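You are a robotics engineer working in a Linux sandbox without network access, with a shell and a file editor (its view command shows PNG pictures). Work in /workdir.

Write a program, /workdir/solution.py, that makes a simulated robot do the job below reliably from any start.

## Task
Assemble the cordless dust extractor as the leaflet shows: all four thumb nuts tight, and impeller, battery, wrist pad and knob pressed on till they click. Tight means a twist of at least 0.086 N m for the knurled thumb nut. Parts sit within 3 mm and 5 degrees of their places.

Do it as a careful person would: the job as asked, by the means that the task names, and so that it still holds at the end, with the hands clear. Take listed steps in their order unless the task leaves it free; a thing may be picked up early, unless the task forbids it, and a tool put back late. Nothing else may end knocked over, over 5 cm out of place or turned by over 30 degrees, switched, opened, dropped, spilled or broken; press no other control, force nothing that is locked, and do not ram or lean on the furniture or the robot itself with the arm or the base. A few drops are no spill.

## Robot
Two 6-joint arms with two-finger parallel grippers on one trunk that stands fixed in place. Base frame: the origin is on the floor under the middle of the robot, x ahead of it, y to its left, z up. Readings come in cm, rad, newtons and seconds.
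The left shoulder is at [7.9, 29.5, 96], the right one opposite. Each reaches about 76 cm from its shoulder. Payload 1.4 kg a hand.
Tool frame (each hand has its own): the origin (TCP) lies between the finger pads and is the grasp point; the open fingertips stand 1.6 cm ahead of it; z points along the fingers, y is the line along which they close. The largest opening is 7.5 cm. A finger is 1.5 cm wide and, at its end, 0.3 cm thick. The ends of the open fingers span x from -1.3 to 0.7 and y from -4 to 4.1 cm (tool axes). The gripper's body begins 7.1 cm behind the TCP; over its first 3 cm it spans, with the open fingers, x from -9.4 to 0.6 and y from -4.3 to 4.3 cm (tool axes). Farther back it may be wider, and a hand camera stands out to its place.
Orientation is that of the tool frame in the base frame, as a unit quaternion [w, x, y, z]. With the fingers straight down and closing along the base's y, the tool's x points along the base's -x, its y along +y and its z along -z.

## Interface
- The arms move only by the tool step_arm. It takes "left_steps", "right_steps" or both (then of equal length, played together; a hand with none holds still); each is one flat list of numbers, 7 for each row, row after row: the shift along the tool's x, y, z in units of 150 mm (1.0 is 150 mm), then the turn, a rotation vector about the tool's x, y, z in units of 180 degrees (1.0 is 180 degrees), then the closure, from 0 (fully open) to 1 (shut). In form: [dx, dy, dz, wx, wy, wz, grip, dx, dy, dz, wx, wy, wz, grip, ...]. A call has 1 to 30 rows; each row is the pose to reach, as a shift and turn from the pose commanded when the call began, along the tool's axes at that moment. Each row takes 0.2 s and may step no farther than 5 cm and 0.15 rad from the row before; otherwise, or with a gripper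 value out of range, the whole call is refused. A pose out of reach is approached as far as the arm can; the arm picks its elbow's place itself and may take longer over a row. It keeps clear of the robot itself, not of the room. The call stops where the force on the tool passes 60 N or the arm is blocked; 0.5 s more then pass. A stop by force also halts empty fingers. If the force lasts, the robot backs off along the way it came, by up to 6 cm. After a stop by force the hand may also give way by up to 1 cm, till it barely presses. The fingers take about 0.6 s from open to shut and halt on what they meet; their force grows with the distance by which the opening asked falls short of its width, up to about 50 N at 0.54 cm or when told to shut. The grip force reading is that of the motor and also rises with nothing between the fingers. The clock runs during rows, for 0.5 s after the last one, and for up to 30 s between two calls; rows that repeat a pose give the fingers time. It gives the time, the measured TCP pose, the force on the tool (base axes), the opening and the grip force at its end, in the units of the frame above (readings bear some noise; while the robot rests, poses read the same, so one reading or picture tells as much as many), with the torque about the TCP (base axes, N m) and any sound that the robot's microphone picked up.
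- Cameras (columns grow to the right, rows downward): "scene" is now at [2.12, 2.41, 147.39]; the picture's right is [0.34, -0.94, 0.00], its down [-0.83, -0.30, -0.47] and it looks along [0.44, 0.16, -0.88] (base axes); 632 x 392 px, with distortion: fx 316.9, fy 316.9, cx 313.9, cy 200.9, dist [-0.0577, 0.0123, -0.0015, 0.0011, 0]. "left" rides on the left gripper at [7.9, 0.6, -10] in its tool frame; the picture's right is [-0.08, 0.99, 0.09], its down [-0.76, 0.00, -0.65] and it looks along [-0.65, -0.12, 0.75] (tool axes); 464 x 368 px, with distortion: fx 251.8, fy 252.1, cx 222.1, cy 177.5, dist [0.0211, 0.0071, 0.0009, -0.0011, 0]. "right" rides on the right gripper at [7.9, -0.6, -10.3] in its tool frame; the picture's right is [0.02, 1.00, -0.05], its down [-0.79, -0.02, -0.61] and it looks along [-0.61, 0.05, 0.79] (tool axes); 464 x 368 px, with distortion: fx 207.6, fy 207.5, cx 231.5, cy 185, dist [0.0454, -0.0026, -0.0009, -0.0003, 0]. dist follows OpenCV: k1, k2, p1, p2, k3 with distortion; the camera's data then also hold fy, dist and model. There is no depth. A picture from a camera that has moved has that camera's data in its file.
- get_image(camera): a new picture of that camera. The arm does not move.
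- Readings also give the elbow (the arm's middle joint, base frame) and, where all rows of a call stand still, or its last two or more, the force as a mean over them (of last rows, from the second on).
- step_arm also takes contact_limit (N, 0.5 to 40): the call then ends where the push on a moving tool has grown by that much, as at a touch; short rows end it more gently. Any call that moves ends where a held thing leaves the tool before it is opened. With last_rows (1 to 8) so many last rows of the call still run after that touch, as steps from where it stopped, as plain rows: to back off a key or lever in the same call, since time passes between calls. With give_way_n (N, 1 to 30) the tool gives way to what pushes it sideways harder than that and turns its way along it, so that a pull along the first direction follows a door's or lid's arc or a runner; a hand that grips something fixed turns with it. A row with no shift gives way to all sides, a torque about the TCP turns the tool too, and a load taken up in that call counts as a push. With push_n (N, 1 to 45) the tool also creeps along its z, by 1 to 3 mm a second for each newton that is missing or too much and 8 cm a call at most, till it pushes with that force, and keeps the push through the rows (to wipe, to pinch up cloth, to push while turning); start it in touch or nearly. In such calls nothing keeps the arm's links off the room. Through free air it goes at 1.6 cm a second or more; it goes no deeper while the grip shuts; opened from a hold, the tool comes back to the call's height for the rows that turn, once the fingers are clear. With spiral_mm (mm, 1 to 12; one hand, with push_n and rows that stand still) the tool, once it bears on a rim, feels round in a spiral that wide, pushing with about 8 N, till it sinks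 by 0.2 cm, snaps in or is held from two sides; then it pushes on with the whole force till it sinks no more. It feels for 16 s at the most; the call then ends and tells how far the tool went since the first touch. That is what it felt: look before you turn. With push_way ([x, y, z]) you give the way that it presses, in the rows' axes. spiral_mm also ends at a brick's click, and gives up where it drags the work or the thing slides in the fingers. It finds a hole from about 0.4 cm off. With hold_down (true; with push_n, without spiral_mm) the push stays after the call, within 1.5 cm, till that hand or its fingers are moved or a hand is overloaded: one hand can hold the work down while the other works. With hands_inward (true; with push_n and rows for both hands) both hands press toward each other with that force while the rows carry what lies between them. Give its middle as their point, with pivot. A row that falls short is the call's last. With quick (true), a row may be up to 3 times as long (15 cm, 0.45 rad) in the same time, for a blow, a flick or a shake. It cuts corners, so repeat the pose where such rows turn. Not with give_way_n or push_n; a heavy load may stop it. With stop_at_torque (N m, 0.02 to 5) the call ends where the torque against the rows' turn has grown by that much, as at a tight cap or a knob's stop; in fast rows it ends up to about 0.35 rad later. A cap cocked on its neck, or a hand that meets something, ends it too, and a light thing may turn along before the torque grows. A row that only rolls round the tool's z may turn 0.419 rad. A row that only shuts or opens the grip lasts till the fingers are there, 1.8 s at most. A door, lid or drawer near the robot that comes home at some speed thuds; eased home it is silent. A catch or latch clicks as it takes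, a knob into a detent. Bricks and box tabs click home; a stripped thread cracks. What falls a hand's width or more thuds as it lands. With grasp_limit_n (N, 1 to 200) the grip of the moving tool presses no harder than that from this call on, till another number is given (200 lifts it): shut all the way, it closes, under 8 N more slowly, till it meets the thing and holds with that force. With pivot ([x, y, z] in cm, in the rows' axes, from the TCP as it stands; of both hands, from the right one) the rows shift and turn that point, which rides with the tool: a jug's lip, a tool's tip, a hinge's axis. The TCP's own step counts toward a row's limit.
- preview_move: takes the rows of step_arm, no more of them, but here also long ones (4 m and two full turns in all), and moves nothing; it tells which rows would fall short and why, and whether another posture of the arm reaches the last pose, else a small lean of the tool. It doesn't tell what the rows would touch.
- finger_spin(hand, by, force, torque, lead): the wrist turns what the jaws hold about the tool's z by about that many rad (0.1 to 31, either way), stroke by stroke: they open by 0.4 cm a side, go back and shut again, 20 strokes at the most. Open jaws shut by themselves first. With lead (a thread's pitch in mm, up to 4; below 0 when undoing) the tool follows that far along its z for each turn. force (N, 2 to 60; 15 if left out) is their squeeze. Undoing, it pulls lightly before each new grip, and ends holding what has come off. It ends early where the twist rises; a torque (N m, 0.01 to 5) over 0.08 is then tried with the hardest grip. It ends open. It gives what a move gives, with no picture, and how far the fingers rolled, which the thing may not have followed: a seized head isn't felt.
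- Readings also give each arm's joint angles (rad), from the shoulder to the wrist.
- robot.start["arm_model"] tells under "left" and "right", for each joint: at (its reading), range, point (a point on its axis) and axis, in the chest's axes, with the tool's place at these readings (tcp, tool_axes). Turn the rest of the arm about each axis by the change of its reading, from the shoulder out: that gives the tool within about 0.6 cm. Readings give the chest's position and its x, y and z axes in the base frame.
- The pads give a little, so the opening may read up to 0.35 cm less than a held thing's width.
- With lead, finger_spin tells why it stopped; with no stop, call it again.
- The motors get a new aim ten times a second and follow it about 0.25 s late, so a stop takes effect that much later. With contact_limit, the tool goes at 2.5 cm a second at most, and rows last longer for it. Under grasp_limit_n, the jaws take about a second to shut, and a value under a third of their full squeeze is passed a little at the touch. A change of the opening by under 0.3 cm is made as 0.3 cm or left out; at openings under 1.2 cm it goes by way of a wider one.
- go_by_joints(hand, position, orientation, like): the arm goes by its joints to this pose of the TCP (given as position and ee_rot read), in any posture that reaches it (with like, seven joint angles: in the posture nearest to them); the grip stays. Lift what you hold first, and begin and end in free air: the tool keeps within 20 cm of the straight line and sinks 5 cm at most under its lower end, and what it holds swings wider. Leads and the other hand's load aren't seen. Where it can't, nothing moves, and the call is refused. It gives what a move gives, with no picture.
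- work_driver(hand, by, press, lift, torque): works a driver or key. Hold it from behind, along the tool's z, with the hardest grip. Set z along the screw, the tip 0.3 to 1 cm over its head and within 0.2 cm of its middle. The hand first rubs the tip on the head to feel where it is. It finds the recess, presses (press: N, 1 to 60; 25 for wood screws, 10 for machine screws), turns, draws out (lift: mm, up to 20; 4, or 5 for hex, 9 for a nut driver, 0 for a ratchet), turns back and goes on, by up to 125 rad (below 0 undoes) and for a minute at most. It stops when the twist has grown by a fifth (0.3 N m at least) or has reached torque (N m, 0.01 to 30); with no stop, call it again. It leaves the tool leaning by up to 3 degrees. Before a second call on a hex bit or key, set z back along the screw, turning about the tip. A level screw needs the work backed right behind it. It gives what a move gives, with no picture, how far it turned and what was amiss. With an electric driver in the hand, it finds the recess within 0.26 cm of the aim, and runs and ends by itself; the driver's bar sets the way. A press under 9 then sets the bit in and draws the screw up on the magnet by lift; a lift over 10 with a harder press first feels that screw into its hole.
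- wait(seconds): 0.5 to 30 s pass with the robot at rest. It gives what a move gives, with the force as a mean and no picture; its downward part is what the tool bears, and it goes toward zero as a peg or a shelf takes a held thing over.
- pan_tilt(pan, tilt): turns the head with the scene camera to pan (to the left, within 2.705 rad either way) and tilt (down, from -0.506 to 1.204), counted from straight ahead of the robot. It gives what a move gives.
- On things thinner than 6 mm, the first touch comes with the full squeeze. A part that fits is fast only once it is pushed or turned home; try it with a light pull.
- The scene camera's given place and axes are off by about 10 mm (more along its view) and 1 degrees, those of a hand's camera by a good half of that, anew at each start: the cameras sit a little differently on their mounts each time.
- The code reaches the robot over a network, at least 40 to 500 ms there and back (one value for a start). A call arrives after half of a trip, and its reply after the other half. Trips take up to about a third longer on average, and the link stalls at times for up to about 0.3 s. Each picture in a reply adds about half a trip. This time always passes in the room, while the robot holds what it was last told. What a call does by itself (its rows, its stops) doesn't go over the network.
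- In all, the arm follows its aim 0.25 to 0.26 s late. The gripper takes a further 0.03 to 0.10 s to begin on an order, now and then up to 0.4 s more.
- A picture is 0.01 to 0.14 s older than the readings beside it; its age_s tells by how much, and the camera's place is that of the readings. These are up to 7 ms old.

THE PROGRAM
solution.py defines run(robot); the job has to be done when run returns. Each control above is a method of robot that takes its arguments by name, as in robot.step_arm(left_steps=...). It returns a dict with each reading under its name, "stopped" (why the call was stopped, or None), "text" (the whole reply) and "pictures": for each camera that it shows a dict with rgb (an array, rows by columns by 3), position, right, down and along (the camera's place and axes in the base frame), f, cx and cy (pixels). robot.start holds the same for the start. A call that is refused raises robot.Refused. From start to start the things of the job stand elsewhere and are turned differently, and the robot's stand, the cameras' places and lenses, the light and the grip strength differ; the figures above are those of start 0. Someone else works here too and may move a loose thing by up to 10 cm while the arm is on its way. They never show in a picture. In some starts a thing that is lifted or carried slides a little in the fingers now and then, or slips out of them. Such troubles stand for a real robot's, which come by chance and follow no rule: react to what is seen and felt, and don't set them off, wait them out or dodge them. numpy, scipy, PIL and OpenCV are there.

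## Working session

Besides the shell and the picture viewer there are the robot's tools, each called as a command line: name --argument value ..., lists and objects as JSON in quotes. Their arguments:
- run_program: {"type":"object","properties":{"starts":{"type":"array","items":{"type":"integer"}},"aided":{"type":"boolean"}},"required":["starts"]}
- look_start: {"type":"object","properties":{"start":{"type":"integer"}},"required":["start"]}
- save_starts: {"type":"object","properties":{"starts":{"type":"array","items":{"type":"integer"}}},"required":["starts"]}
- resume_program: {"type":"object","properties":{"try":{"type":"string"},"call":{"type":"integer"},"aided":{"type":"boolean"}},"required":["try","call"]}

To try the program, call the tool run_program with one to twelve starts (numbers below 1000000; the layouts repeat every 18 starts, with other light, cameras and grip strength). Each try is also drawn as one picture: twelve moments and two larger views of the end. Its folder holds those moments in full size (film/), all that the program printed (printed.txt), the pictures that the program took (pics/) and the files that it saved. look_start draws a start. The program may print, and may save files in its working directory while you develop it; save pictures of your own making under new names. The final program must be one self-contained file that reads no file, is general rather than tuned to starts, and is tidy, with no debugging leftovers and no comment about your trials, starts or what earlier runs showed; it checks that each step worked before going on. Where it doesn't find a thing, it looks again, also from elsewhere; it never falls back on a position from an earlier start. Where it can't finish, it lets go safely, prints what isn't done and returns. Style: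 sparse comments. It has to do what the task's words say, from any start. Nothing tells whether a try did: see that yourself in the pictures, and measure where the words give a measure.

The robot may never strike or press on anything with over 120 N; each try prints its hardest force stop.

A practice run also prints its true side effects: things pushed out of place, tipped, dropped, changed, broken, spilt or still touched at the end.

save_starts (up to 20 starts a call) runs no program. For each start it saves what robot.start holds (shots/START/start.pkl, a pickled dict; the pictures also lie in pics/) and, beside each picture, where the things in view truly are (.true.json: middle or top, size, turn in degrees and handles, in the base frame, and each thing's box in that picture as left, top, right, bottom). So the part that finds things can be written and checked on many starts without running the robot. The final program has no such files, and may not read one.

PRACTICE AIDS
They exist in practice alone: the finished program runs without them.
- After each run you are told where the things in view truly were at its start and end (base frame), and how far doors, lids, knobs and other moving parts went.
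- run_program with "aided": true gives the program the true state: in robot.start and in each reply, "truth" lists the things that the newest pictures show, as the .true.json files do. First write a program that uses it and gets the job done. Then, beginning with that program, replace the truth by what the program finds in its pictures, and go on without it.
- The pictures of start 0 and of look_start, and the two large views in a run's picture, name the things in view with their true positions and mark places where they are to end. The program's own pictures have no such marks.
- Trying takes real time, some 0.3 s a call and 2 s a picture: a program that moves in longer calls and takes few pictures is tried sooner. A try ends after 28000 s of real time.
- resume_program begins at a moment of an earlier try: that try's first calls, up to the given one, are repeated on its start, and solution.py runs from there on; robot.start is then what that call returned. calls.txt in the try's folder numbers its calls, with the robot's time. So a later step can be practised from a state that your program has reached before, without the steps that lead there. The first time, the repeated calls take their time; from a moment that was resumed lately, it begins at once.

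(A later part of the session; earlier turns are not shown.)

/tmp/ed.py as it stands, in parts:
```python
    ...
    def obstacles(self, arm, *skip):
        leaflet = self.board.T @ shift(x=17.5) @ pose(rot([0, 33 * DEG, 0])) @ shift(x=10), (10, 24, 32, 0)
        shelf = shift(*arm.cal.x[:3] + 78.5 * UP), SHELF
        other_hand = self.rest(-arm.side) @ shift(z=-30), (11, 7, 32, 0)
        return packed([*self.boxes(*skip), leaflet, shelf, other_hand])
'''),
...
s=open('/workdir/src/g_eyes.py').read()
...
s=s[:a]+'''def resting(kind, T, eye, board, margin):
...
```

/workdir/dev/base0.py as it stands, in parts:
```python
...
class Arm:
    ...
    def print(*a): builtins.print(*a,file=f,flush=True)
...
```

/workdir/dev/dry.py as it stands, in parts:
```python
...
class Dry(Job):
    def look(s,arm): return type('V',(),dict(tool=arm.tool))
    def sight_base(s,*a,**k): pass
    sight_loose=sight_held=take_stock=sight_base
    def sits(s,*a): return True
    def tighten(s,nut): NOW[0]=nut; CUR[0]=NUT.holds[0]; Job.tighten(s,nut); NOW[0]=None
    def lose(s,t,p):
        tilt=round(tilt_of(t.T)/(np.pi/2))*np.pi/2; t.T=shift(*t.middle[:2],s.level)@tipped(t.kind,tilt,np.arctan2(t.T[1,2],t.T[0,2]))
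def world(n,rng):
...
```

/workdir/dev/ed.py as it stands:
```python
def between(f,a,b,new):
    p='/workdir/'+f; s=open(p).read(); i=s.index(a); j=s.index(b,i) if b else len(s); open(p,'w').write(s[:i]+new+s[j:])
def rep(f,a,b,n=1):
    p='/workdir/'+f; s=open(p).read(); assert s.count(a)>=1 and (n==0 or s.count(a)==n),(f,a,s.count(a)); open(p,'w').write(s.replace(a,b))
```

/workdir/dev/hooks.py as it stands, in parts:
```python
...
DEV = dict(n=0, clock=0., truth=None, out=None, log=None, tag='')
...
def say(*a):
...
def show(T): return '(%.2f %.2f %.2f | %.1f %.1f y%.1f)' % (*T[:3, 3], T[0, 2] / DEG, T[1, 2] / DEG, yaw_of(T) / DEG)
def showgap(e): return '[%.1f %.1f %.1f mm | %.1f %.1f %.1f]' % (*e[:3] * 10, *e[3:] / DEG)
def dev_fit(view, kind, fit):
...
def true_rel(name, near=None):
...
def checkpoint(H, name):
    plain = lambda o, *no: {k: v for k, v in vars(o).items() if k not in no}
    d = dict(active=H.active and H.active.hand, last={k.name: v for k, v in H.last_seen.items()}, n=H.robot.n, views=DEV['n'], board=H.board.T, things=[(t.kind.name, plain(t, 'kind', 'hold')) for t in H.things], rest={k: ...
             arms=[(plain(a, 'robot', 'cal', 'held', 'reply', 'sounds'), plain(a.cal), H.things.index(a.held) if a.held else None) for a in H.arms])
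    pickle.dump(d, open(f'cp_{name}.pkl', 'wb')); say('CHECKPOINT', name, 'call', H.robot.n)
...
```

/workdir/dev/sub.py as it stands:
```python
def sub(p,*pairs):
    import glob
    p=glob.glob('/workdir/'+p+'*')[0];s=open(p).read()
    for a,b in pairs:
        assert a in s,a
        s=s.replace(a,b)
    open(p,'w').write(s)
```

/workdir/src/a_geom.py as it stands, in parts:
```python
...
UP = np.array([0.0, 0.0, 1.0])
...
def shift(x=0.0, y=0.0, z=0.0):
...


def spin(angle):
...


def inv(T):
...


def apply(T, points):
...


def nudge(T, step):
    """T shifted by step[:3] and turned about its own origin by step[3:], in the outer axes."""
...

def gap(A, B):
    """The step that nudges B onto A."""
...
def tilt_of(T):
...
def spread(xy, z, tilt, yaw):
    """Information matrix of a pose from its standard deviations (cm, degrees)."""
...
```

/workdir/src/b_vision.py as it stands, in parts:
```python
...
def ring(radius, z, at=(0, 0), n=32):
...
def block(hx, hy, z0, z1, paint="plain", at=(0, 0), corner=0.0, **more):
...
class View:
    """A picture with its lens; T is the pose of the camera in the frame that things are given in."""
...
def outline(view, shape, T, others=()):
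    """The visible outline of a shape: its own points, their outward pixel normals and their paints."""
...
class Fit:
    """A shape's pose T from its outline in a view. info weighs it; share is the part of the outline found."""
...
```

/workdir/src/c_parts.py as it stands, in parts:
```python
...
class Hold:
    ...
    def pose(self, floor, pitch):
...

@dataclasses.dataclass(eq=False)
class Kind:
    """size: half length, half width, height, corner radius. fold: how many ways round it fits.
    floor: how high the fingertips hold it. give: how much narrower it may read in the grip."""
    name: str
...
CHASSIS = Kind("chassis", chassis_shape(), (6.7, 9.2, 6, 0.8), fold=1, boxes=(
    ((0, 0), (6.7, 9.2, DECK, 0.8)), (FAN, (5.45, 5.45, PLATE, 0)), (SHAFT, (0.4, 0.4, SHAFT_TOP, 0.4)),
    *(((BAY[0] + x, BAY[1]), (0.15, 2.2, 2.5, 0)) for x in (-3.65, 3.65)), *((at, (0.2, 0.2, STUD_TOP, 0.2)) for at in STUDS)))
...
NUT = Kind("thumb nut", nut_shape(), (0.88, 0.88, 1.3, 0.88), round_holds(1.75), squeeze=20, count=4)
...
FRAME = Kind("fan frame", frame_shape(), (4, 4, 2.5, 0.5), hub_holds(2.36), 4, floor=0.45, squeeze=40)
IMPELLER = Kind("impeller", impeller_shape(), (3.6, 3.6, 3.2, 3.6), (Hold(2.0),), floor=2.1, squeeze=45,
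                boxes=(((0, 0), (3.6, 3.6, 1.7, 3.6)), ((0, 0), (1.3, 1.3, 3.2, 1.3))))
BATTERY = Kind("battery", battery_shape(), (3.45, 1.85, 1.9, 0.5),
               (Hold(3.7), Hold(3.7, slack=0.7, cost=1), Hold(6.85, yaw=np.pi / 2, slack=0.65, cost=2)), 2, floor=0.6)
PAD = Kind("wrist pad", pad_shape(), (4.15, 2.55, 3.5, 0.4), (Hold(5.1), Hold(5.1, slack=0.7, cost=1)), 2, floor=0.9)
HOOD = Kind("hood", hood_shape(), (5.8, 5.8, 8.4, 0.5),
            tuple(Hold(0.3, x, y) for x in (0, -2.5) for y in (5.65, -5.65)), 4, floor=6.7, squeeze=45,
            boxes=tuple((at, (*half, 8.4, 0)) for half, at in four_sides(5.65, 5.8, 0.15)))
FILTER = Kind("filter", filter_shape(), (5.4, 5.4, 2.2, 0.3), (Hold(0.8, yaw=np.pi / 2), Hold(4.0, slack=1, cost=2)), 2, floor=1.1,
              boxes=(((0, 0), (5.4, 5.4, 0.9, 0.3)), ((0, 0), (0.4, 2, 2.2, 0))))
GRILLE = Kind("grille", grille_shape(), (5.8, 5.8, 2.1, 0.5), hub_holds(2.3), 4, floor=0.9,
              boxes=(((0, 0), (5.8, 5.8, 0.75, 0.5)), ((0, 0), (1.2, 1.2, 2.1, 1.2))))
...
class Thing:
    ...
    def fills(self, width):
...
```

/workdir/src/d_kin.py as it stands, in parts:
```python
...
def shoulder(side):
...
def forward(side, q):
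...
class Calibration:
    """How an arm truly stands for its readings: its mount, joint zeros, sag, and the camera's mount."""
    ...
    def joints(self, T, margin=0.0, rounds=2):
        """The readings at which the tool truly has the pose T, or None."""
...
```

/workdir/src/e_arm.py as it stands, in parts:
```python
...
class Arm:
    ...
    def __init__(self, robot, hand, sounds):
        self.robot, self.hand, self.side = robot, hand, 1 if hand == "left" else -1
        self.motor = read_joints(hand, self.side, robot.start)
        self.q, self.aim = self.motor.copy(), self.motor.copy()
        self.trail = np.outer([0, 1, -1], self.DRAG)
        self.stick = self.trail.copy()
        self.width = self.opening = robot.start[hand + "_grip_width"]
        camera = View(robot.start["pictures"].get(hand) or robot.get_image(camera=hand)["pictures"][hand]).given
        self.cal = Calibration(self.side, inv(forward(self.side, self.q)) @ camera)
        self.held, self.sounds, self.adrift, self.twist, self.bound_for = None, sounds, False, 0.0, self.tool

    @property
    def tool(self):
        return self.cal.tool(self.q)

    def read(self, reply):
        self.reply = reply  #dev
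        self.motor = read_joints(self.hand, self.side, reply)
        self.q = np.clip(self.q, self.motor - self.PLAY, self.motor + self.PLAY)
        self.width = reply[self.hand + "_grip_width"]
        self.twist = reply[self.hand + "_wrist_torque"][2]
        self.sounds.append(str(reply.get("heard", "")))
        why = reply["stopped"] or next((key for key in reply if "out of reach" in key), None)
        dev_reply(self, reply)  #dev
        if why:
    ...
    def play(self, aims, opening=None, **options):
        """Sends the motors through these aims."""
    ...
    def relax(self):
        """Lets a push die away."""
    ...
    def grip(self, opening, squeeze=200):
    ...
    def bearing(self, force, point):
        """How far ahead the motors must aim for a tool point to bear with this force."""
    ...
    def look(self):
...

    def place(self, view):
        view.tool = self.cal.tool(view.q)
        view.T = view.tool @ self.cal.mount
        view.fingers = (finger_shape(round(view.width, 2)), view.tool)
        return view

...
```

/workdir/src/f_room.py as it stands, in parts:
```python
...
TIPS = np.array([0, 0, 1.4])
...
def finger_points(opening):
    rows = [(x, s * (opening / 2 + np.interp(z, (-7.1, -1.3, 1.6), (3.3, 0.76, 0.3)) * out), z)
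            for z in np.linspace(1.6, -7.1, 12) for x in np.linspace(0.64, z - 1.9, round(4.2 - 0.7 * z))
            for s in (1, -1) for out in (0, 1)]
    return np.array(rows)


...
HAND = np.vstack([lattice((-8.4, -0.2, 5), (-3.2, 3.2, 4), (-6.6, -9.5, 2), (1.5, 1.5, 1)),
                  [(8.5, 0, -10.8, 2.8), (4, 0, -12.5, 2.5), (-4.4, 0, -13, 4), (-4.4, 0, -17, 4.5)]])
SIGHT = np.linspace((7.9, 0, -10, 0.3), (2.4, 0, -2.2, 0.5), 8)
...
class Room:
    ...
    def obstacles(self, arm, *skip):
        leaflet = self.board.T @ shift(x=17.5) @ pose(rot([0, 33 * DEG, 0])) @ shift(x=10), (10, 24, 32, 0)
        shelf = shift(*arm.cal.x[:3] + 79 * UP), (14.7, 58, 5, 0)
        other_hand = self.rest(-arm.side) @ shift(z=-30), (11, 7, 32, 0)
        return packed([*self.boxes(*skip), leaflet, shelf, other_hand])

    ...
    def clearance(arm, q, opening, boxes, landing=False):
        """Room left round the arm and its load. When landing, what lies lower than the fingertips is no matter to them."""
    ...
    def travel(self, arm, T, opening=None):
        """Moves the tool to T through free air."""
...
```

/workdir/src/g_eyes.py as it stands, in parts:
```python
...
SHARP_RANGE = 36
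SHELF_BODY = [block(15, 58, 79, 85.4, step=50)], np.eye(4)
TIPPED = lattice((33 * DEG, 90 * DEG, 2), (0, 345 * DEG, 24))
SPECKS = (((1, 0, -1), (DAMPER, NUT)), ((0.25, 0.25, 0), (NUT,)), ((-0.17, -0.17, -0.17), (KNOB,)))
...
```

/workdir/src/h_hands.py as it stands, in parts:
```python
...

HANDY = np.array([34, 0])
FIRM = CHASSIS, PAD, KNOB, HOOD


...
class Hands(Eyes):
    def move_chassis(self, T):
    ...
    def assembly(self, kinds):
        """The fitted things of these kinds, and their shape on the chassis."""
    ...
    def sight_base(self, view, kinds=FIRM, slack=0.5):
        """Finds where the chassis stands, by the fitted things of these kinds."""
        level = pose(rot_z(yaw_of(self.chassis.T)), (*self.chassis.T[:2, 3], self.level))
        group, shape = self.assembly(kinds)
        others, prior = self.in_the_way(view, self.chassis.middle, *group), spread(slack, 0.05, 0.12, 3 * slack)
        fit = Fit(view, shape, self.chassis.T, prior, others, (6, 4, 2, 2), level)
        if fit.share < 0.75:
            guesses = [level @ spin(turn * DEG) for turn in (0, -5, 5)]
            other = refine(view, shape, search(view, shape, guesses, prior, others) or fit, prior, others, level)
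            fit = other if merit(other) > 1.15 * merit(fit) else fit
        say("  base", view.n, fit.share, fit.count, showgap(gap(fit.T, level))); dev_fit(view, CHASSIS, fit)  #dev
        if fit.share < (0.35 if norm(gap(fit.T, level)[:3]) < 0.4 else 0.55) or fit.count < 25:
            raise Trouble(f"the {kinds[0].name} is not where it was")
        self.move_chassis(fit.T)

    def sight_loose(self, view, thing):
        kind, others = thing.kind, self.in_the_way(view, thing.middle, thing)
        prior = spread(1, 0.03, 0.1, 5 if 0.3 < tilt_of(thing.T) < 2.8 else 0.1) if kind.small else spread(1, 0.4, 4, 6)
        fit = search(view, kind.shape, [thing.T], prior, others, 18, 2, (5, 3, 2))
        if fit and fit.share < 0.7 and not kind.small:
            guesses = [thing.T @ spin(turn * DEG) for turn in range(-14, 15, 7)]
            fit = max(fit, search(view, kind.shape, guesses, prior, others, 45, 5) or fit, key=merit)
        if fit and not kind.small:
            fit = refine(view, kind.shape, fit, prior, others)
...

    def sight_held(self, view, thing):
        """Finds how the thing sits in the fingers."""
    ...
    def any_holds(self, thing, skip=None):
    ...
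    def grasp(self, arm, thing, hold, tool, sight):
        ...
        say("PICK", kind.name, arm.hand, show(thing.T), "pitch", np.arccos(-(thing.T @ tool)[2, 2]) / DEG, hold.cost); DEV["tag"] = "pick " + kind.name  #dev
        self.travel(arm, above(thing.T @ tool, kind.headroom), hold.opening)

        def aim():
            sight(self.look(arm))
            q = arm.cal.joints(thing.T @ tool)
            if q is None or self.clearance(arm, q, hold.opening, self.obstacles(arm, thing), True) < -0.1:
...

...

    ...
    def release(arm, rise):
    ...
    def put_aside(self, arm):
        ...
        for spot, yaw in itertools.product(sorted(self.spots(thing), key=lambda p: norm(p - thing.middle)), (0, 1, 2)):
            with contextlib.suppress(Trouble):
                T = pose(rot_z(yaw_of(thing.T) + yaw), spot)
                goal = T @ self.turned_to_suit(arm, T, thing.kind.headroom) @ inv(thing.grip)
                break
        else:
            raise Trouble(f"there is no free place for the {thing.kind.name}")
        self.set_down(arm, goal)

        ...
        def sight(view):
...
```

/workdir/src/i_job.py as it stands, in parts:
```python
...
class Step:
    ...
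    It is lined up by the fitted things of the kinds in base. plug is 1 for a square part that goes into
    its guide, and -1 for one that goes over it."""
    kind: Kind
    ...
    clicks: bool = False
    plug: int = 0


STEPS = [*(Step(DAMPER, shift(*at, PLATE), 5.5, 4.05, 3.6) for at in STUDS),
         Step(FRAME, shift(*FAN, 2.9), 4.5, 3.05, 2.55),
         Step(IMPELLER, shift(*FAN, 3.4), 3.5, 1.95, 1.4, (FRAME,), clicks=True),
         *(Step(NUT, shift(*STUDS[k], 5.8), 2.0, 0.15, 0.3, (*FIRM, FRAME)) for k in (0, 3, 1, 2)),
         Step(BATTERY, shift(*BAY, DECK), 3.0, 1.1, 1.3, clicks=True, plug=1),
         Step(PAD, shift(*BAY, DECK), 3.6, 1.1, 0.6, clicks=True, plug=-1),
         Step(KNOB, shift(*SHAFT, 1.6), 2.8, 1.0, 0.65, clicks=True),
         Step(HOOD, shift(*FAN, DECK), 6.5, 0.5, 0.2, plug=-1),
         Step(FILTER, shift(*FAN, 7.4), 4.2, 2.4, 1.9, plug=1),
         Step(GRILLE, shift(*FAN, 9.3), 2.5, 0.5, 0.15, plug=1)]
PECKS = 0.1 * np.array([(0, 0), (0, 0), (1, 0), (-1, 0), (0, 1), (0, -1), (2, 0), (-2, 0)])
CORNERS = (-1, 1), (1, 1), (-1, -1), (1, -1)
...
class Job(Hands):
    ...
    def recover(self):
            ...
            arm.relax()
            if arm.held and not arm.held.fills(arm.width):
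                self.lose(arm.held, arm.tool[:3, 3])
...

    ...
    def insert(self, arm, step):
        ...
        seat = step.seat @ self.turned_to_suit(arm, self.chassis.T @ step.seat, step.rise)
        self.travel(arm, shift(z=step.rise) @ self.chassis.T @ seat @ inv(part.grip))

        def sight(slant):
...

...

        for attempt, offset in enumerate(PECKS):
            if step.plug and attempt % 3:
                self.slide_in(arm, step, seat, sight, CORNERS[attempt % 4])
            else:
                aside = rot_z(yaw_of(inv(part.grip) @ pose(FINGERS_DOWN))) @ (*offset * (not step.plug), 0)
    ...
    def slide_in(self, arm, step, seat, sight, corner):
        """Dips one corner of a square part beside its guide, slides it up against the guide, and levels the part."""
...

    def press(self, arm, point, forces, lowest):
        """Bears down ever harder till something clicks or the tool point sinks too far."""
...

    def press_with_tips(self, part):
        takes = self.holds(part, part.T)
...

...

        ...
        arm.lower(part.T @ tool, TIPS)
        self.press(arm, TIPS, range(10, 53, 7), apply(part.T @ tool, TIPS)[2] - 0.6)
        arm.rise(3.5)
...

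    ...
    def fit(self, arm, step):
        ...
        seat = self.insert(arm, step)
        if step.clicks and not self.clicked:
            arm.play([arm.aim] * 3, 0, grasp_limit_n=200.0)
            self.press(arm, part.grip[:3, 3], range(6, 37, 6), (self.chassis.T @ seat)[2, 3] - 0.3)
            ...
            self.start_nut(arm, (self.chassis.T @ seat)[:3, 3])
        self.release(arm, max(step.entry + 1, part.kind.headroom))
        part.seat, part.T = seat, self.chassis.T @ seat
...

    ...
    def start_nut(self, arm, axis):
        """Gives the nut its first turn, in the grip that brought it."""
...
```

View /workdir/v/a.png

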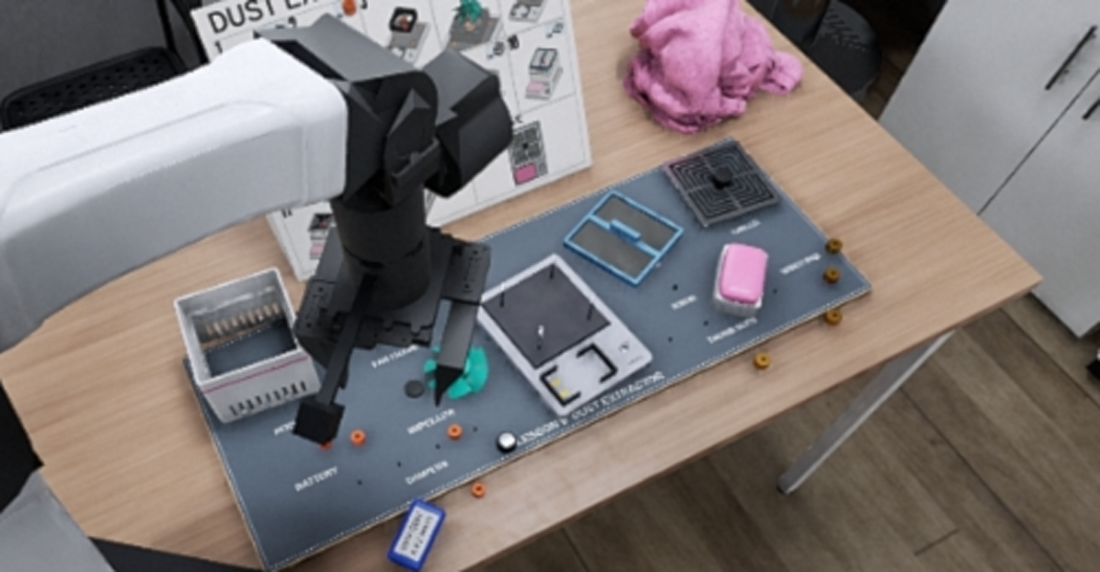

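```bash
cd /workdir && cat > /tmp/e.py <<'E'
exec(open('/workdir/dev/ed.py').read())
# shelf
rep('f_room', '''        shelf = shift(*arm.cal.x[:3] + 79 * UP), (14.7, 58, 5, 0)
''', '')
rep('f_room', "leaflet, shelf, other_hand])", "leaflet, (self.shelf.T, SHELF.size), other_hand])")
rep('f_room', '''    @property
    def clicked(self):''', '''    @property
    def shelf(self):
        return Thing(SHELF, shift(*np.mean([arm.cal.x[:3] for arm in self.arms], 0) + 79 * UP))

    @property
    def clicked(self):''')
rep('f_room', "(8.5, 0, -10.8, 2.8)", "(8.5, 0, -10.8, 2.3)")
rep('f_room', "(3.3, 0.76, 0.3)", "(2.9, 0.76, 0.3)")
rep('c_parts', '''

@dataclasses.dataclass(eq=False)
class Thing:''', '''SHELF = Kind("robot's shelf", [block(16.4, 58, 0, 6.8, step=50)], (16.2, 58, 6.6, 0))


@dataclasses.dataclass(eq=False)
class Thing:''')
rep('g_eyes', '''SHELF_BODY = [block(15, 58, 79, 85.4, step=50)], np.eye(4)
''', '')
rep('g_eyes', "SHELF_BODY", "self.shelf.body")
# damping of repeated looks
rep('h_hands', '''        def aim():
            sight(self.look(arm))
''', '''        looks = itertools.count()

        def aim():
            before = thing.T
            sight(self.look(arm))
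            if not kind.small and thing.seat is None:
                thing.T = nudge(before, gap(thing.T, before) / max(next(looks), 1))
''')
rep('h_hands', '''hold.opening)

        looks =''', '''hold.opening)
        looks =''')
# press
between('i_job', '    def press(self', '    def press_with_tips', '''    def press(self, arm, point, lowest):
        """Bears down ever harder, easing off in between, till something clicks or the tool point sinks too far."""
        aim, push = arm.aim, arm.bearing(-UP, point)
        with contextlib.suppress(Trouble):
            for force in (20, 33, 44, 54):
                if self.clicked or apply(arm.tool, point)[2] < lowest:
                    break
                ramp = [*range(0, force - 5, 5), force - 4, force - 2]
                arm.play([aim + newtons * push for newtons in (*ramp[1:], force, *ramp[::-1])])
                say("  press", force, apply(arm.tool, point)[2] - lowest, [0, 0, force], (self.look(arm), [true_rel(k, s.seat) for s in STEPS for k in [s.kind.name] if k in DEV["tag"]])[1] if DEV["truth"] and force > 40 else "")  #dev
            arm.relax()

''')
rep('i_job', "self.press(arm, TIPS, range(10, 53, 7), apply(part.T @ tool, TIPS)[2] - 0.6)", "self.press(arm, TIPS, apply(part.T @ tool, TIPS)[2] - 0.8)")
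between('i_job', '''        if step.clicks and not self.clicked:
            arm.play([arm.aim] * 3''', '        self.release(arm, max(', '''        with contextlib.suppress(Trouble):
            if step.clicks and not self.clicked:
                arm.play([arm.aim] * 3, 0, grasp_limit_n=200.0)
                self.press(arm, part.grip[:3, 3], (self.chassis.T @ seat)[2, 3] - 0.6)
            if part.kind is NUT:
                self.start_nut(arm, (self.chassis.T @ seat)[:3, 3])
''')
rep('i_job', "if arm.held and not arm.held.fills(arm.width):", "if arm.held and (self.clicked or not arm.held.fills(arm.width)):")
# corner choice
rep('i_job', '''    its guide, and -1 for one that goes over it."""''', '''    its guide, and -1 for one that goes over it; a snug one is brought in over a corner from the start."""''')
rep('i_job', '''    plug: int = 0
''', '''    plug: int = 0
    snug: bool = False
''')
rep('i_job', "0.6, clicks=True, plug=-1)", "0.6, clicks=True, plug=-1, snug=True)")
rep('i_job', "0.5, 0.15, plug=1)", "0.5, 0.15, plug=1, snug=True)")
rep('i_job', "6.5, 0.5, 0.2, plug=-1)", "6.5, 0.5, 0.2, (*FIRM, FRAME), plug=-1)")
rep('i_job', '''        for attempt, offset in enumerate(PECKS):
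            if step.plug and attempt % 3:
                self.slide_in(arm, step, seat, sight, CORNERS[attempt % 4])
''', '''        inward = apply(inv(self.chassis.T @ seat), shoulder(arm.side))[:2]
        corners = sorted(CORNERS, key=lambda corner: -inward @ corner)
        for attempt, offset in enumerate(PECKS):
            turn = (attempt + step.snug) % 4
            if step.plug and turn:
                self.slide_in(arm, step, seat, sight, corners[turn // 3])
''')
rep('i_job', '''        self.travel(arm, shift(z=step.rise) @ self.chassis.T @ seat @ inv(part.grip))
''', '''        self.peek(arm, shift(z=step.rise) @ self.chassis.T @ seat @ inv(part.grip), step.base)
        self.travel(arm, shift(z=step.rise) @ self.chassis.T @ seat @ inv(part.grip))
''')
between('h_hands', '        fit = Fit(view, shape, self.chassis.T, prior, others, (6, 4, 2, 2), level)', '            guesses = [level', '''        if len(outline(view, shape, self.chassis.T, others)[0]) < PLAIN_SIGHT and self.active.held:
            fit = Fit(view, shape, self.chassis.T, spread(0.1, 0.05, 0.12, 0.5), others, (4, 2, 2), level)
            say("  base hidden", view.n, fit.share, fit.count, showgap(gap(fit.T, level))); dev_fit(view, CHASSIS, fit)  #dev
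            self.move_chassis(fit.T if fit.share > 0.5 else self.chassis.T)
            return
        fit = Fit(view, shape, self.chassis.T, prior, others, (6, 4, 2, 2), level)
        if fit.share < 0.75:
''')
rep('h_hands', '''    def sight_loose(self''', '''    def peek(self, arm, T, kinds):
        """Where the load would hide the chassis from the tool pose T, sights it from beside that pose."""
        shape, boxes = self.assembly(kinds)[1], self.obstacles(arm)

        def shown(tool):
            q = arm.cal.joints(tool, 0.03)
            if q is None or tool is not T and self.clearance(arm, q, arm.width, boxes) < 1:
                return 0
            view = arm.foresee(q)
            return len(outline(view, shape, self.chassis.T, [view.fingers, (arm.held.kind.shape, tool @ arm.held.grip)])[0])

        if shown(T) < 1.5 * PLAIN_SIGHT:
            beside = max((T, *(shift(*aside) @ T for radius in (6, 10) for aside in ring(radius, 1, n=8))), key=shown)
            say("PEEK", shown(T), shown(beside))  #dev
            self.travel(arm, beside)
            view = self.look(arm)
            self.sight_held(view, arm.held)
            self.sight_base(view, kinds)

    def sight_loose(self''')
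rep('h_hands', "HANDY = np.array([34, 0])\n", "HANDY = np.array([34, 0])\nPLAIN_SIGHT = 100\n")
rep('e_arm', '''        camera = View(robot.start["pictures"].get(hand) or robot.get_image(camera=hand)["pictures"][hand]).given
        self.cal = Calibration(self.side, inv(forward(self.side, self.q)) @ camera)''', '''        self.first_view = View(robot.start["pictures"].get(hand) or robot.get_image(camera=hand)["pictures"][hand])
        self.cal = Calibration(self.side, inv(forward(self.side, self.q)) @ self.first_view.given)''')
rep('e_arm', '''    def place(self, view):''', '''    def foresee(self, q):
        """A stand-in for the view from joint angles q, good for telling what it would show."""
        view = copy.copy(self.first_view)
        view.q, view.width = q, self.width
        return self.place(view)

    def place(self, view):''')
E
python3 /tmp/e.py; sed -i "s/'held', 'reply', 'sounds')/'held', 'reply', 'sounds', 'first_view')/" dev/hooks.py; grep -n "class Fake" -A8 dev/tools.py | cut -c1-200; grep -h "  base " runs/02[23]_*/out.txt runs/019*/out.txt | awk '{n=$5/$4; b=int(n/25)*25; c[b]++} END{for(b in c) print b, c[b]}' | sort -n | tr '\n' ';'
```

```text
94:class Fake:
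95-    Refused=Exception
96-    def __init__(s,n=0): s.start=load(f'/workdir/shots/{n}/start.pkl')
97-def say(*a): print(*[round(float(x),2) if isinstance(x,(float,np.floating)) else x for x in a])
98-def keep(*a,**k): pass
99-
100-NAMES={'chassis':CHASSIS,'damper':DAMPER,'thumb nut':NUT,'knob':KNOB,'fan frame':FRAME,'impeller':IMPELLER,'battery':BATTERY,'wrist pad':PAD,'hood':HOOD,'filter':FILTER,'grille':GRILLE}
101-def surveyed(run,cls=None):
102-    H=restore(Fake(),cls or Eyes,run+'/cp_cal'); V=[v for v in views(run) if v.tag in ('','cal','survey')]; seen={}
0 2;25 21;50 36;75 40;100 60;125 62;150 56;175 112;200 128;225 124;250 94;275 75;300 96;325 71;350 66;375 70;400 31;425 32;450 66;475 45;500 36;525 27;550 7;575 1;600 1;650 1;675 1;Traceback (most recent call last):
  File "/tmp/e.py", line 3, in <module>
    rep('f_room', '''        shelf = shift(*arm.cal.x[:3] + 79 * UP), (14.7, 58, 5, 0)
    ~~~^^^^^^^^^^^^^^^^^^^^^^^^^^^^^^^^^^^^^^^^^^^^^^^^^^^^^^^^^^^^^^^^^^^^^^^^^^^^^^^
    ''', '')
    ^^^^^^^^
  File "<string>", line 4, in rep
FileNotFoundError: [Errno 2] No such file or directory: '/workdir/f_room'
```

```bash
cd /workdir && cat dev/ed.py; cat > dev/ed.py <<'E'
def _path(f): return '/workdir/' + (f if '/' in f else f'src/{f}.py')
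def rep(f,a,b):
    p=_path(f); s=open(p).read()
    assert s.count(a)==1,(s.count(a),a)
    open(p,'w').write(s.replace(a,b))
def between(f,a,b,new):
    p=_path(f); s=open(p).read()
    assert s.count(a)==1,(s.count(a),a)
    i=s.index(a); j=s.index(b,i) if b else len(s)
    open(p,'w').write(s[:i]+new+s[j:])
E
(git init -q . 2>/dev/null; printf 'runs\nshots\npics\nv\nstart0\n' > .gitignore; git add -A >/dev/null 2>&1; git -c user.name=x -c user.email=x@x commit -qm snap) ; python3 /tmp/e.py; sed -i 's/sight_loose=sight_held=take_stock=sight_base/sight_loose=sight_held=take_stock=peek=sight_base/' dev/dry.py; dev/dryall
```

```text
def between(f,a,b,new):
    p='/workdir/'+f; s=open(p).read(); i=s.index(a); j=s.index(b,i) if b else len(s); open(p,'w').write(s[:i]+new+s[j:])
def rep(f,a,b,n=1):
    p='/workdir/'+f; s=open(p).read(); assert s.count(a)>=1 and (n==0 or s.count(a)==n),(f,a,s.count(a)); open(p,'w').write(s.replace(a,b))
0 (45 6 y-92) 36s drag(45 y-92) L15|L20|R20|L30|rame L20|ller L20|R30 tL10:2.4|R30 tL20:2.4|L35 tL14:2.4|standup(9) R40* >down R20 tR14:2.4|tery L5| pad R29|knob R25|hood L11|lter R30|ille R30
1 (42 -6 y79) 41s drag(48 y79) R15|R15|drag(42 y79) L20|L15|rame L25|ller L20|R15 tR10:2.4|R15 tR10:2.4|R10 tR10:2.4|R15 tR10:2.4|tery s8 L35 e0.75| pad R11|knob R5|hood L22|lter R15|ille R15
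2 (50 -0 y-45) 34s drag(50 y-45) L20|L20|R25|L30|rame L25|ller L25|R25 tR20:2.4|R35 tL29:1.4|s9 R30 tL20:2.4|s10 R40 pe0.69 >down R24 tR20:2.4|tery R21| pad R30|knob R10|hood L25|lter !!filter NOGET|ille !!grille NOGET
3 (45 -3 y79) 42s drag(45 y79) R20|L15|L20|R25|rame L20|ller L20|R15 tR10:2.4|R15 tR10:2.4|R15 tR10:2.4|R20 tR20:2.4|tery s11 L35 >down R19| pad R25|knob -|hood L17|lter R20|ille R20
4 (34 5 y89) 99s L0|s7 L20|L25**^ >down L14|L25**^ >down R16|rame L10|ller L10|L15 tL10:2.4|R20 tR10:2.4|R10 tR10:2.4|R10 tR14:2.4|tery L0| pad R5|knob R25**^ >down L25|hood L10|lter R15|ille R15
5 (40 -4 y95) 60s R15|R15|L15|L15|rame L20|ller L20|R15 tR10:2.4|drag(40 y95) R15 tR10:2.4|R20 tR10:2.4|s12 R10**^ >down L20 tL10:2.4|tery L5 >down L29| pad R5|knob -|hood L15|lter R15|ille R15
6 (41 9 y80) 56s L15|L15|L15|L10|rame L20|ller L15|R15 >down drag(41 y80) L15 tL10:2.4|R24 tL10:2.4|R15 tR10:2.4|R30 tL10:2.4|tery L15| pad R25|knob standup(29) R20* >down standup(8) R40* >down L30|hood L18|lter R30|ille R25
7 (44 -8 y84) 43s R20|drag(48 y84) L20|L25|R25|rame L30|ller L25|R15 tR14:2.4|L20 >down drag(44 y84) R20 tR10:2.4|R15 tR10:2.4|R30 tR14:2.4|tery L25** >down R20| pad R5|knob -|hood L20|lter R20|ille R20
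8 (38 -15 y94) 54s R10|R15|L25|L20|rame R30|ller R15|R10 tR10:2.4|R10 tR10:2.4|R10 tR10:2.4|R19***^ >down R9 tR10:2.4|tery R20| pad s10 R14* >down R25|knob R10|hood L20|lter R15|ille R15
9 (40 1 y-94) 47s L15|L15|L15|R25|rame L15|ller L15|R15 tR14:2.4|R15 tR14:2.4|standup(32) R15* >down standup(9) R40* >down L20 tL14:2.4|-|tery L5| pad R5|knob R25|hood L15|lter R15|ille R20
10 (49 4 y-85) 26s drag(49 y-85) L20|L25|L30|L30|rame L30|ller L25|R30 tL14:2.4|R30 tL29:1.6|L30 tL20:2.0|R10 tR20:2.4|tery L20| pad R25|knob -|hood L20|lter s12 R40 >down R29|ille R30
11 (40 -1 y-83) 42s L15|L15|L15|R30|rame L15|ller R15|L15 tL10:2.4|R15 tR14:2.4|L25 tL14:2.4|R10 tR10:2.4|tery L20| pad R25|knob R25|hood L15|lter R10|ille R20
12 (40 6 y-91) 67s L10|L10|R25|s7 L35|rame L15|ller L15|L15 tL10:2.4|L20 tL14:2.4|R25 tL10:2.4|s12 R15**^ >down L16 tL10:2.4|tery s19 L35 >down R20| pad R25|knob s8 R15|hood L15|lter R25|ille R25
13 (34 13 y-83) 58s L10|L5|L10|s9 L25 >down L9|rame L10|ller L10|L10 tL10:2.4|L15 tL10:2.4|L20 tL10:2.4|!!tipped NOGET|tery L11| pad R25|knob R25|hood L10|lter L10|ille R25
14 (44 3 y-85) 43s drag(44 y-85) L15|L20|R20|L20|rame L20|ller L20|L20 tL10:2.4|R25 tR20:2.0|R30 tL14:2.4|standup(28) L5* >down standup(8) L40* >down L20 tL14:2.4|tery L10| pad R25|knob -|hood L15|lter R25|ille R25
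15 (44 2 y-94) 52s drag(44 y-94) L15|L25|L15|s14 L5**^ >down R20|rame L20|ller L20|L25 tL10:2.4|R20 tR20:2.4|R30 tL20:2.4|L25 tL14:2.4|tery L5| pad R25|knob -|hood L11|lter R25|ille R25
16 (45 -4 y88) 42s drag(49 y88) R20|R15|L25|L15|rame L25|ller L20|L20 >down drag(45 y88) R15 tR10:2.4|R15 tR10:2.4|R10 tR10:2.4|standup(9) R40* >down L20 tL14:2.4|tery s8 L35 e0.78| pad R25|knob L29|hood L20|lter R25|ille R30bash: git: command not found
```

```bash
cd /workdir && rm -f .gitignore; mkdir -p snaps; cp -r src snaps/src_1430; cat > /tmp/l13.py <<'E'
import sys; sys.argv=['x']; __name__='x'
exec(open('/workdir/dev/dry.py').read())
for n in range(17):
    H=world(n,None)
    for t in H.things:
        if t.kind.small and tilt_of(t.T)>.2: print(n,t.kind.name,show(t.T),'board',apply(inv(H.board.T),t.middle).round(1),show(H.board.T))
H=world(2,None); H.things=[H.chassis]; H.chassis.T=shift(40,30,75); H.board.T=shift(62,-30,74.1)
for kind in (FILTER,GRILLE,NUT,PAD,HOOD,FRAME,IMPELLER,BATTERY):
    o=[]
    for r in range(56,70):
        t=Thing(kind,shift(6+r,-30,75)@spin(.5)); H.things=[H.chassis,t]; h=H.any_holds(t)
        o.append('%d:%.0f'%(r,min(v[0] for v in h.values())) if h else '')
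    print(kind.name,*o)
E
python3 /tmp/l13.py; grep -E "STAND|SET DOWN|TROUBLE|small.*nut" runs/019_start13/out.txt | cut -c1-150 | head -12
```

```text
0 thumb nut (35.05 -2.07 74.98 | -57.2 -3.0 y-177.0) board [-16.   -4.    0.9] (50.18 2.69 74.10 | 0.0 0.0 y3.0)
6 knob (32.22 -8.89 75.20 | -57.2 -3.8 y-176.2) board [-15.8 -18.2   1.1] (45.70 10.53 74.10 | 0.0 0.0 y4.8)
9 thumb nut (23.05 5.26 74.98 | -57.2 3.2 y176.8) board [-16.    3.    0.9] (38.23 1.42 74.10 | 0.0 0.0 y-3.2)
13 thumb nut (17.95 6.38 74.98 | -56.9 -7.1 y-172.9) board [-16.5  -4.7   0.9] (33.06 12.96 74.10 | 0.0 0.0 y7.1)
14 thumb nut (30.55 13.78 74.98 | -57.3 1.3 y178.7) board [-16.4  11.7   0.9] (46.00 1.69 74.10 | 0.0 0.0 y-1.3)
16 thumb nut (35.95 -23.34 74.98 | -57.1 -5.2 y-174.8) board [-16.2 -19.5   0.9] (49.63 -2.47 74.10 | 0.0 0.0 y5.2)
filter 56:3 57:4 58:4 59:4 60:5 61:5 62:5 63:6 64:11     
grille 56:2 57:2 58:2 59:2 60:2 61:2 62:3 63:3 64:3 65:4    
thumb nut 56:2 57:2 58:2 59:2 60:2 61:2 62:3 63:3 64:3 65:4 66:7 67:7 68:8 
wrist pad 56:2 57:2 58:2 59:2 60:3 61:3 62:3 63:4 64:12     
hood 56:2 57:2 58:2 59:2 60:2 61:2 62:2 63:2 64:3 65:3 66:3 67:4 68:7 
fan frame 56:2 57:2 58:2 59:2 60:2 61:2 62:3 63:3 64:3 65:5    
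impeller 56:2 57:2 58:2 59:2 60:2 61:2 62:3 63:3 64:3 65:5    
battery 56:2 57:2 58:2 59:2 60:3 61:3 62:3 63:4 64:8     
  87.3   small thumb nut 0.67 0.97 (31.50 -0.49 74.55 | -0.0 0.0 y0.0) True
  87.3   small thumb nut 0.61 0.97 (24.59 -8.80 74.55 | 0.0 0.0 y0.0) True
  87.3   small thumb nut 0.55 0.91 (26.76 -14.08 74.55 | -0.0 -0.0 y0.2) True
  87.3   small thumb nut 0.18 0.75 (19.05 7.50 74.53 | -56.0 -11.9 y-168.0) True
 140.6 TROUBLE the place is out of reach
 150.2 SET DOWN damper (22.23 18.49 74.55 | -0.0 0.0 y-8.7)
 320.2 TROUBLE the damper has shifted in the fingers
 329.4 SET DOWN damper (34.11 1.68 74.55 | 0.0 0.0 y-38.3)
 354.3 TROUBLE the damper is not where it was
 379.9 TROUBLE the damper is not where it was
 581.6 TROUBLE the thumb nut is not where it was
 601.9   small thumb nut 0.69 1.0 (30.20 -8.00 74.55 | 0.0 -0.0 y-0.1) True
```

```bash
cd /workdir && wc -l src/*.py && ls dev && cat dev/build.sh && cat dev/full.py dev/only.py dev/hooks.py
```

```text
   100 src/a_geom.py
   290 src/b_vision.py
   207 src/c_parts.py
   148 src/d_kin.py
   224 src/e_arm.py
   184 src/f_room.py
   292 src/g_eyes.py
   367 src/h_hands.py
   396 src/i_job.py
    14 src/z_main.py
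  2222 total
base0.py
build.sh
cals.pkl
clicks
common.py
dry.py
dryall
e1.py
e2.py
e3.py
e4.py
e5.py
e6.py
ed.py
ev_small.py
extras.pkl
film
full.py
hooks.py
kin_check.py
layouts.pkl
lg
maps.py
multi
only.py
shapes.py
sheet.py
sm
sub.py
tools.py
track
x1.py
#!/bin/bash
# usage: build.sh [experiment.py]   (dev build)   |  build.sh final
cd /workdir
if [ "$1" = final ]; then cat src/[a-z]_*.py | grep -v '#dev$' > solution.py
else cat src/[a-z]_*.py dev/hooks.py "$@" > solution.py; fi
python3 -c "exec(open('/workdir/solution.py').read())" && wc -l solution.py
def run(robot):
    DEV['patience'] = 3; first = 0; t0 = time.time()
    try:
        if robot.start['clock'] > 1:
            q = np.r_[robot.start['left_joint angles'], robot.start['right_joint angles']][[0, 1, 3, 4, 5, 6, 7, 8, 10, 11, 12, 13]]
            import glob
            far = lambda p: abs(np.concatenate([a[0]['motor'] for a in pickle.load(open(p, 'rb'))['arms']]) - q).max()
            p = min(sorted(glob.glob('/workdir/runs/*/cp_s*.pkl'))[::-1], key=far); say('restore', p, far(p))
            H = restore(robot, Job, p[len('/workdir/runs/'):-4]); first = int(p.split('cp_s')[1][:2])
        else:
            H = Job(Counted(robot)); H.get_ready()
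        for k in [k for k in ONLY if k >= first]:
            checkpoint(H, 's%02d' % k); say('STEP', k, STEPS[k].kind.name, 'real', int(time.time() - t0)); DEV['deadline'] = min(time.time() + 1200, t0 + LIMIT)
            try: H.do(STEPS[k])
            except Exception as e:
                say('FAILED', k, e, '' if isinstance(e, Trouble) else traceback.format_exc()); print('failed', k, e)
                if DEV['tag'] != 'tighten': return
                DEV['deadline'] = t0 + LIMIT; H.recover()
        H.park(); H.overview(); say('FINAL', *[s.kind.name[-4:] + true_rel(s.kind.name, s.seat)[4:] for s in STEPS], 'real', int(time.time() - t0))
    except Exception: say('CRASH', traceback.format_exc()); print('crash')
LIMIT = 5400
ONLY = range(16)
ONLY = (10, 11, 12, 13, 14, 15); LIMIT = 2400
import sys, pickle, time, os, builtins, traceback
np.set_printoptions(suppress=True, linewidth=220, precision=2)
DEV = dict(n=0, clock=0., truth=None, out=None, log=None, tag='')
USUAL_KEYS = ('clock', 'position', 'ee_rot', 'wrist_force', 'wrist_torque', 'grip_width', 'grasp_force', 'joint angles', 'elbow', 'chest', 'head pan', 'stopped', 'text', 'pictures', 'truth', 'mean', 'allow a turn', 'stops so far')
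def say(*a):
    if DEV['out'] is None: DEV['out'] = open('out.txt', 'w')
    builtins.print('%6.1f' % DEV['clock'], *[round(float(x), 2) if isinstance(x, (float, np.floating)) else x for x in a], file=DEV['out'], flush=True)
def keep(kind, **d):
    if DEV['log'] is None: DEV['log'] = open('log.pk', 'wb')
    pickle.dump(dict(kind=kind, clock=DEV['clock'], tag=DEV['tag'], **d), DEV['log']); DEV['log'].flush()
def dev_reply(arm, r):
    DEV['clock'] = r['clock']
    if time.time() > DEV.get('deadline', 1e99): raise SystemError('dev deadline')
    odd = {k: v for k, v in r.items() if not any(u in k for u in USUAL_KEYS)}
    if odd or r['stopped']: say('  !!', arm.hand, r['stopped'], odd)
    keep('reply', hand=arm.hand, aim=arm.aim, motor=arm.motor, q=arm.q, tool=arm.tool, r={k: v for k, v in r.items() if k not in ('truth', 'pictures')})
def dev_view(arm, view, r):
    view.n = DEV['n']; DEV['n'] += 1; DEV['truth'] = view.truth = r.get('truth')
    name = arm.hand if arm else 'scene'
    pic = dict(r['pictures'][name]); pic['rgb'] = cv2.imencode('.png', pic['rgb'])[1]
    keep('view', n=view.n, hand=name, pic=pic, T=view.T, truth=view.truth, **(dict(q=view.q, tool=view.tool, width=view.width, x=arm.cal.x, told=arm.cal.told_mount, creep=gap(view.given, forward(arm.side, arm.motor) @ arm.cal.told_mount)) if arm else {}))
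def truth_of(name, truth=None): return [t for t in (truth or DEV['truth'] or []) if name in t['name']]
def tpose(t): return pose(rot_z(t['yaw'] * DEG), [*t['centre'][:2], t['foot_top_z'][0]])
def show(T): return '(%.2f %.2f %.2f | %.1f %.1f y%.1f)' % (*T[:3, 3], T[0, 2] / DEG, T[1, 2] / DEG, yaw_of(T) / DEG)
def showgap(e): return '[%.1f %.1f %.1f mm | %.1f %.1f %.1f]' % (*e[:3] * 10, *e[3:] / DEG)
def dev_fit(view, kind, fit):
    if fit and hasattr(fit, 'points'): keep('fit', n=view.n, name=kind.name, T=fit.T, points=fit.points, miss=fit.miss, trust=fit.trust)
class Counted:
    def __init__(s, robot, n=0): s.robot, s.n, s.start, s.Refused = robot, n, robot.start, robot.Refused
    def __getattr__(s, k):
        def f(**kw): s.n += 1; return getattr(s.robot, k)(**kw)
        return f
def true_rel(name, near=None):
    c = truth_of('chassis'); ts = truth_of(name)
    if not c or not ts: return ''
    C = tpose(c[0]); t = min(ts, key=lambda t: norm(apply(inv(C), t['centre'])[:2] - near[:2, 3])); T = inv(C) @ tpose(t)
    return 'TRUE(%.1f %.1f %.1f mm y%.0f t%d)' % (*(T[:3, 3] - near[:3, 3]) * 10, yaw_of(T) / DEG, t['tilt'])
def dev_where(H, arm, seat):
    if not DEV['truth']: return ''
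    H.look(arm); return true_rel(arm.held.kind.name, seat)
def checkpoint(H, name):
    plain = lambda o, *no: {k: v for k, v in vars(o).items() if k not in no}
    d = dict(active=H.active and H.active.hand, last={k.name: v for k, v in H.last_seen.items()}, n=H.robot.n, views=DEV['n'], board=H.board.T, things=[(t.kind.name, plain(t, 'kind', 'hold')) for t in H.things], rest={k: v for k, v in vars(H).items() if isinstance(v, (np.ndarray, float, int, str))},
             arms=[(plain(a, 'robot', 'cal', 'held', 'reply', 'sounds', 'first_view'), plain(a.cal), H.things.index(a.held) if a.held else None) for a in H.arms])
    pickle.dump(d, open(f'cp_{name}.pkl', 'wb')); say('CHECKPOINT', name, 'call', H.robot.n)
def restore(robot, cls, path):
    d = pickle.load(open('/workdir/runs/' + path + '.pkl', 'rb')); H = cls(Counted(robot, d['n'])); DEV['n'] = d['views']; vars(H).update(d['rest'])
    kinds = {k.name: k for k in globals().values() if isinstance(k, Kind)}
    H.things = [Thing(kinds[n], v['T']) for n, v in d['things']]
    for t, (n, v) in zip(H.things, d['things']): vars(t).update(v)
    H.board = Thing(BOARD, d['board']); H.chassis = [t for t in H.things if t.kind is CHASSIS][0]
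    for a, (u, c, h) in zip(H.arms, d['arms']): vars(a).update(u); vars(a.cal).update(c); a.held = None if h is None else H.things[h]
    H.active = {a.hand: a for a in H.arms}.get(d.get('active')); H.last_seen = {kinds[k]: v for k, v in d.get('last', {}).items()}; H.chassis.seat = np.eye(4)
    return H
```

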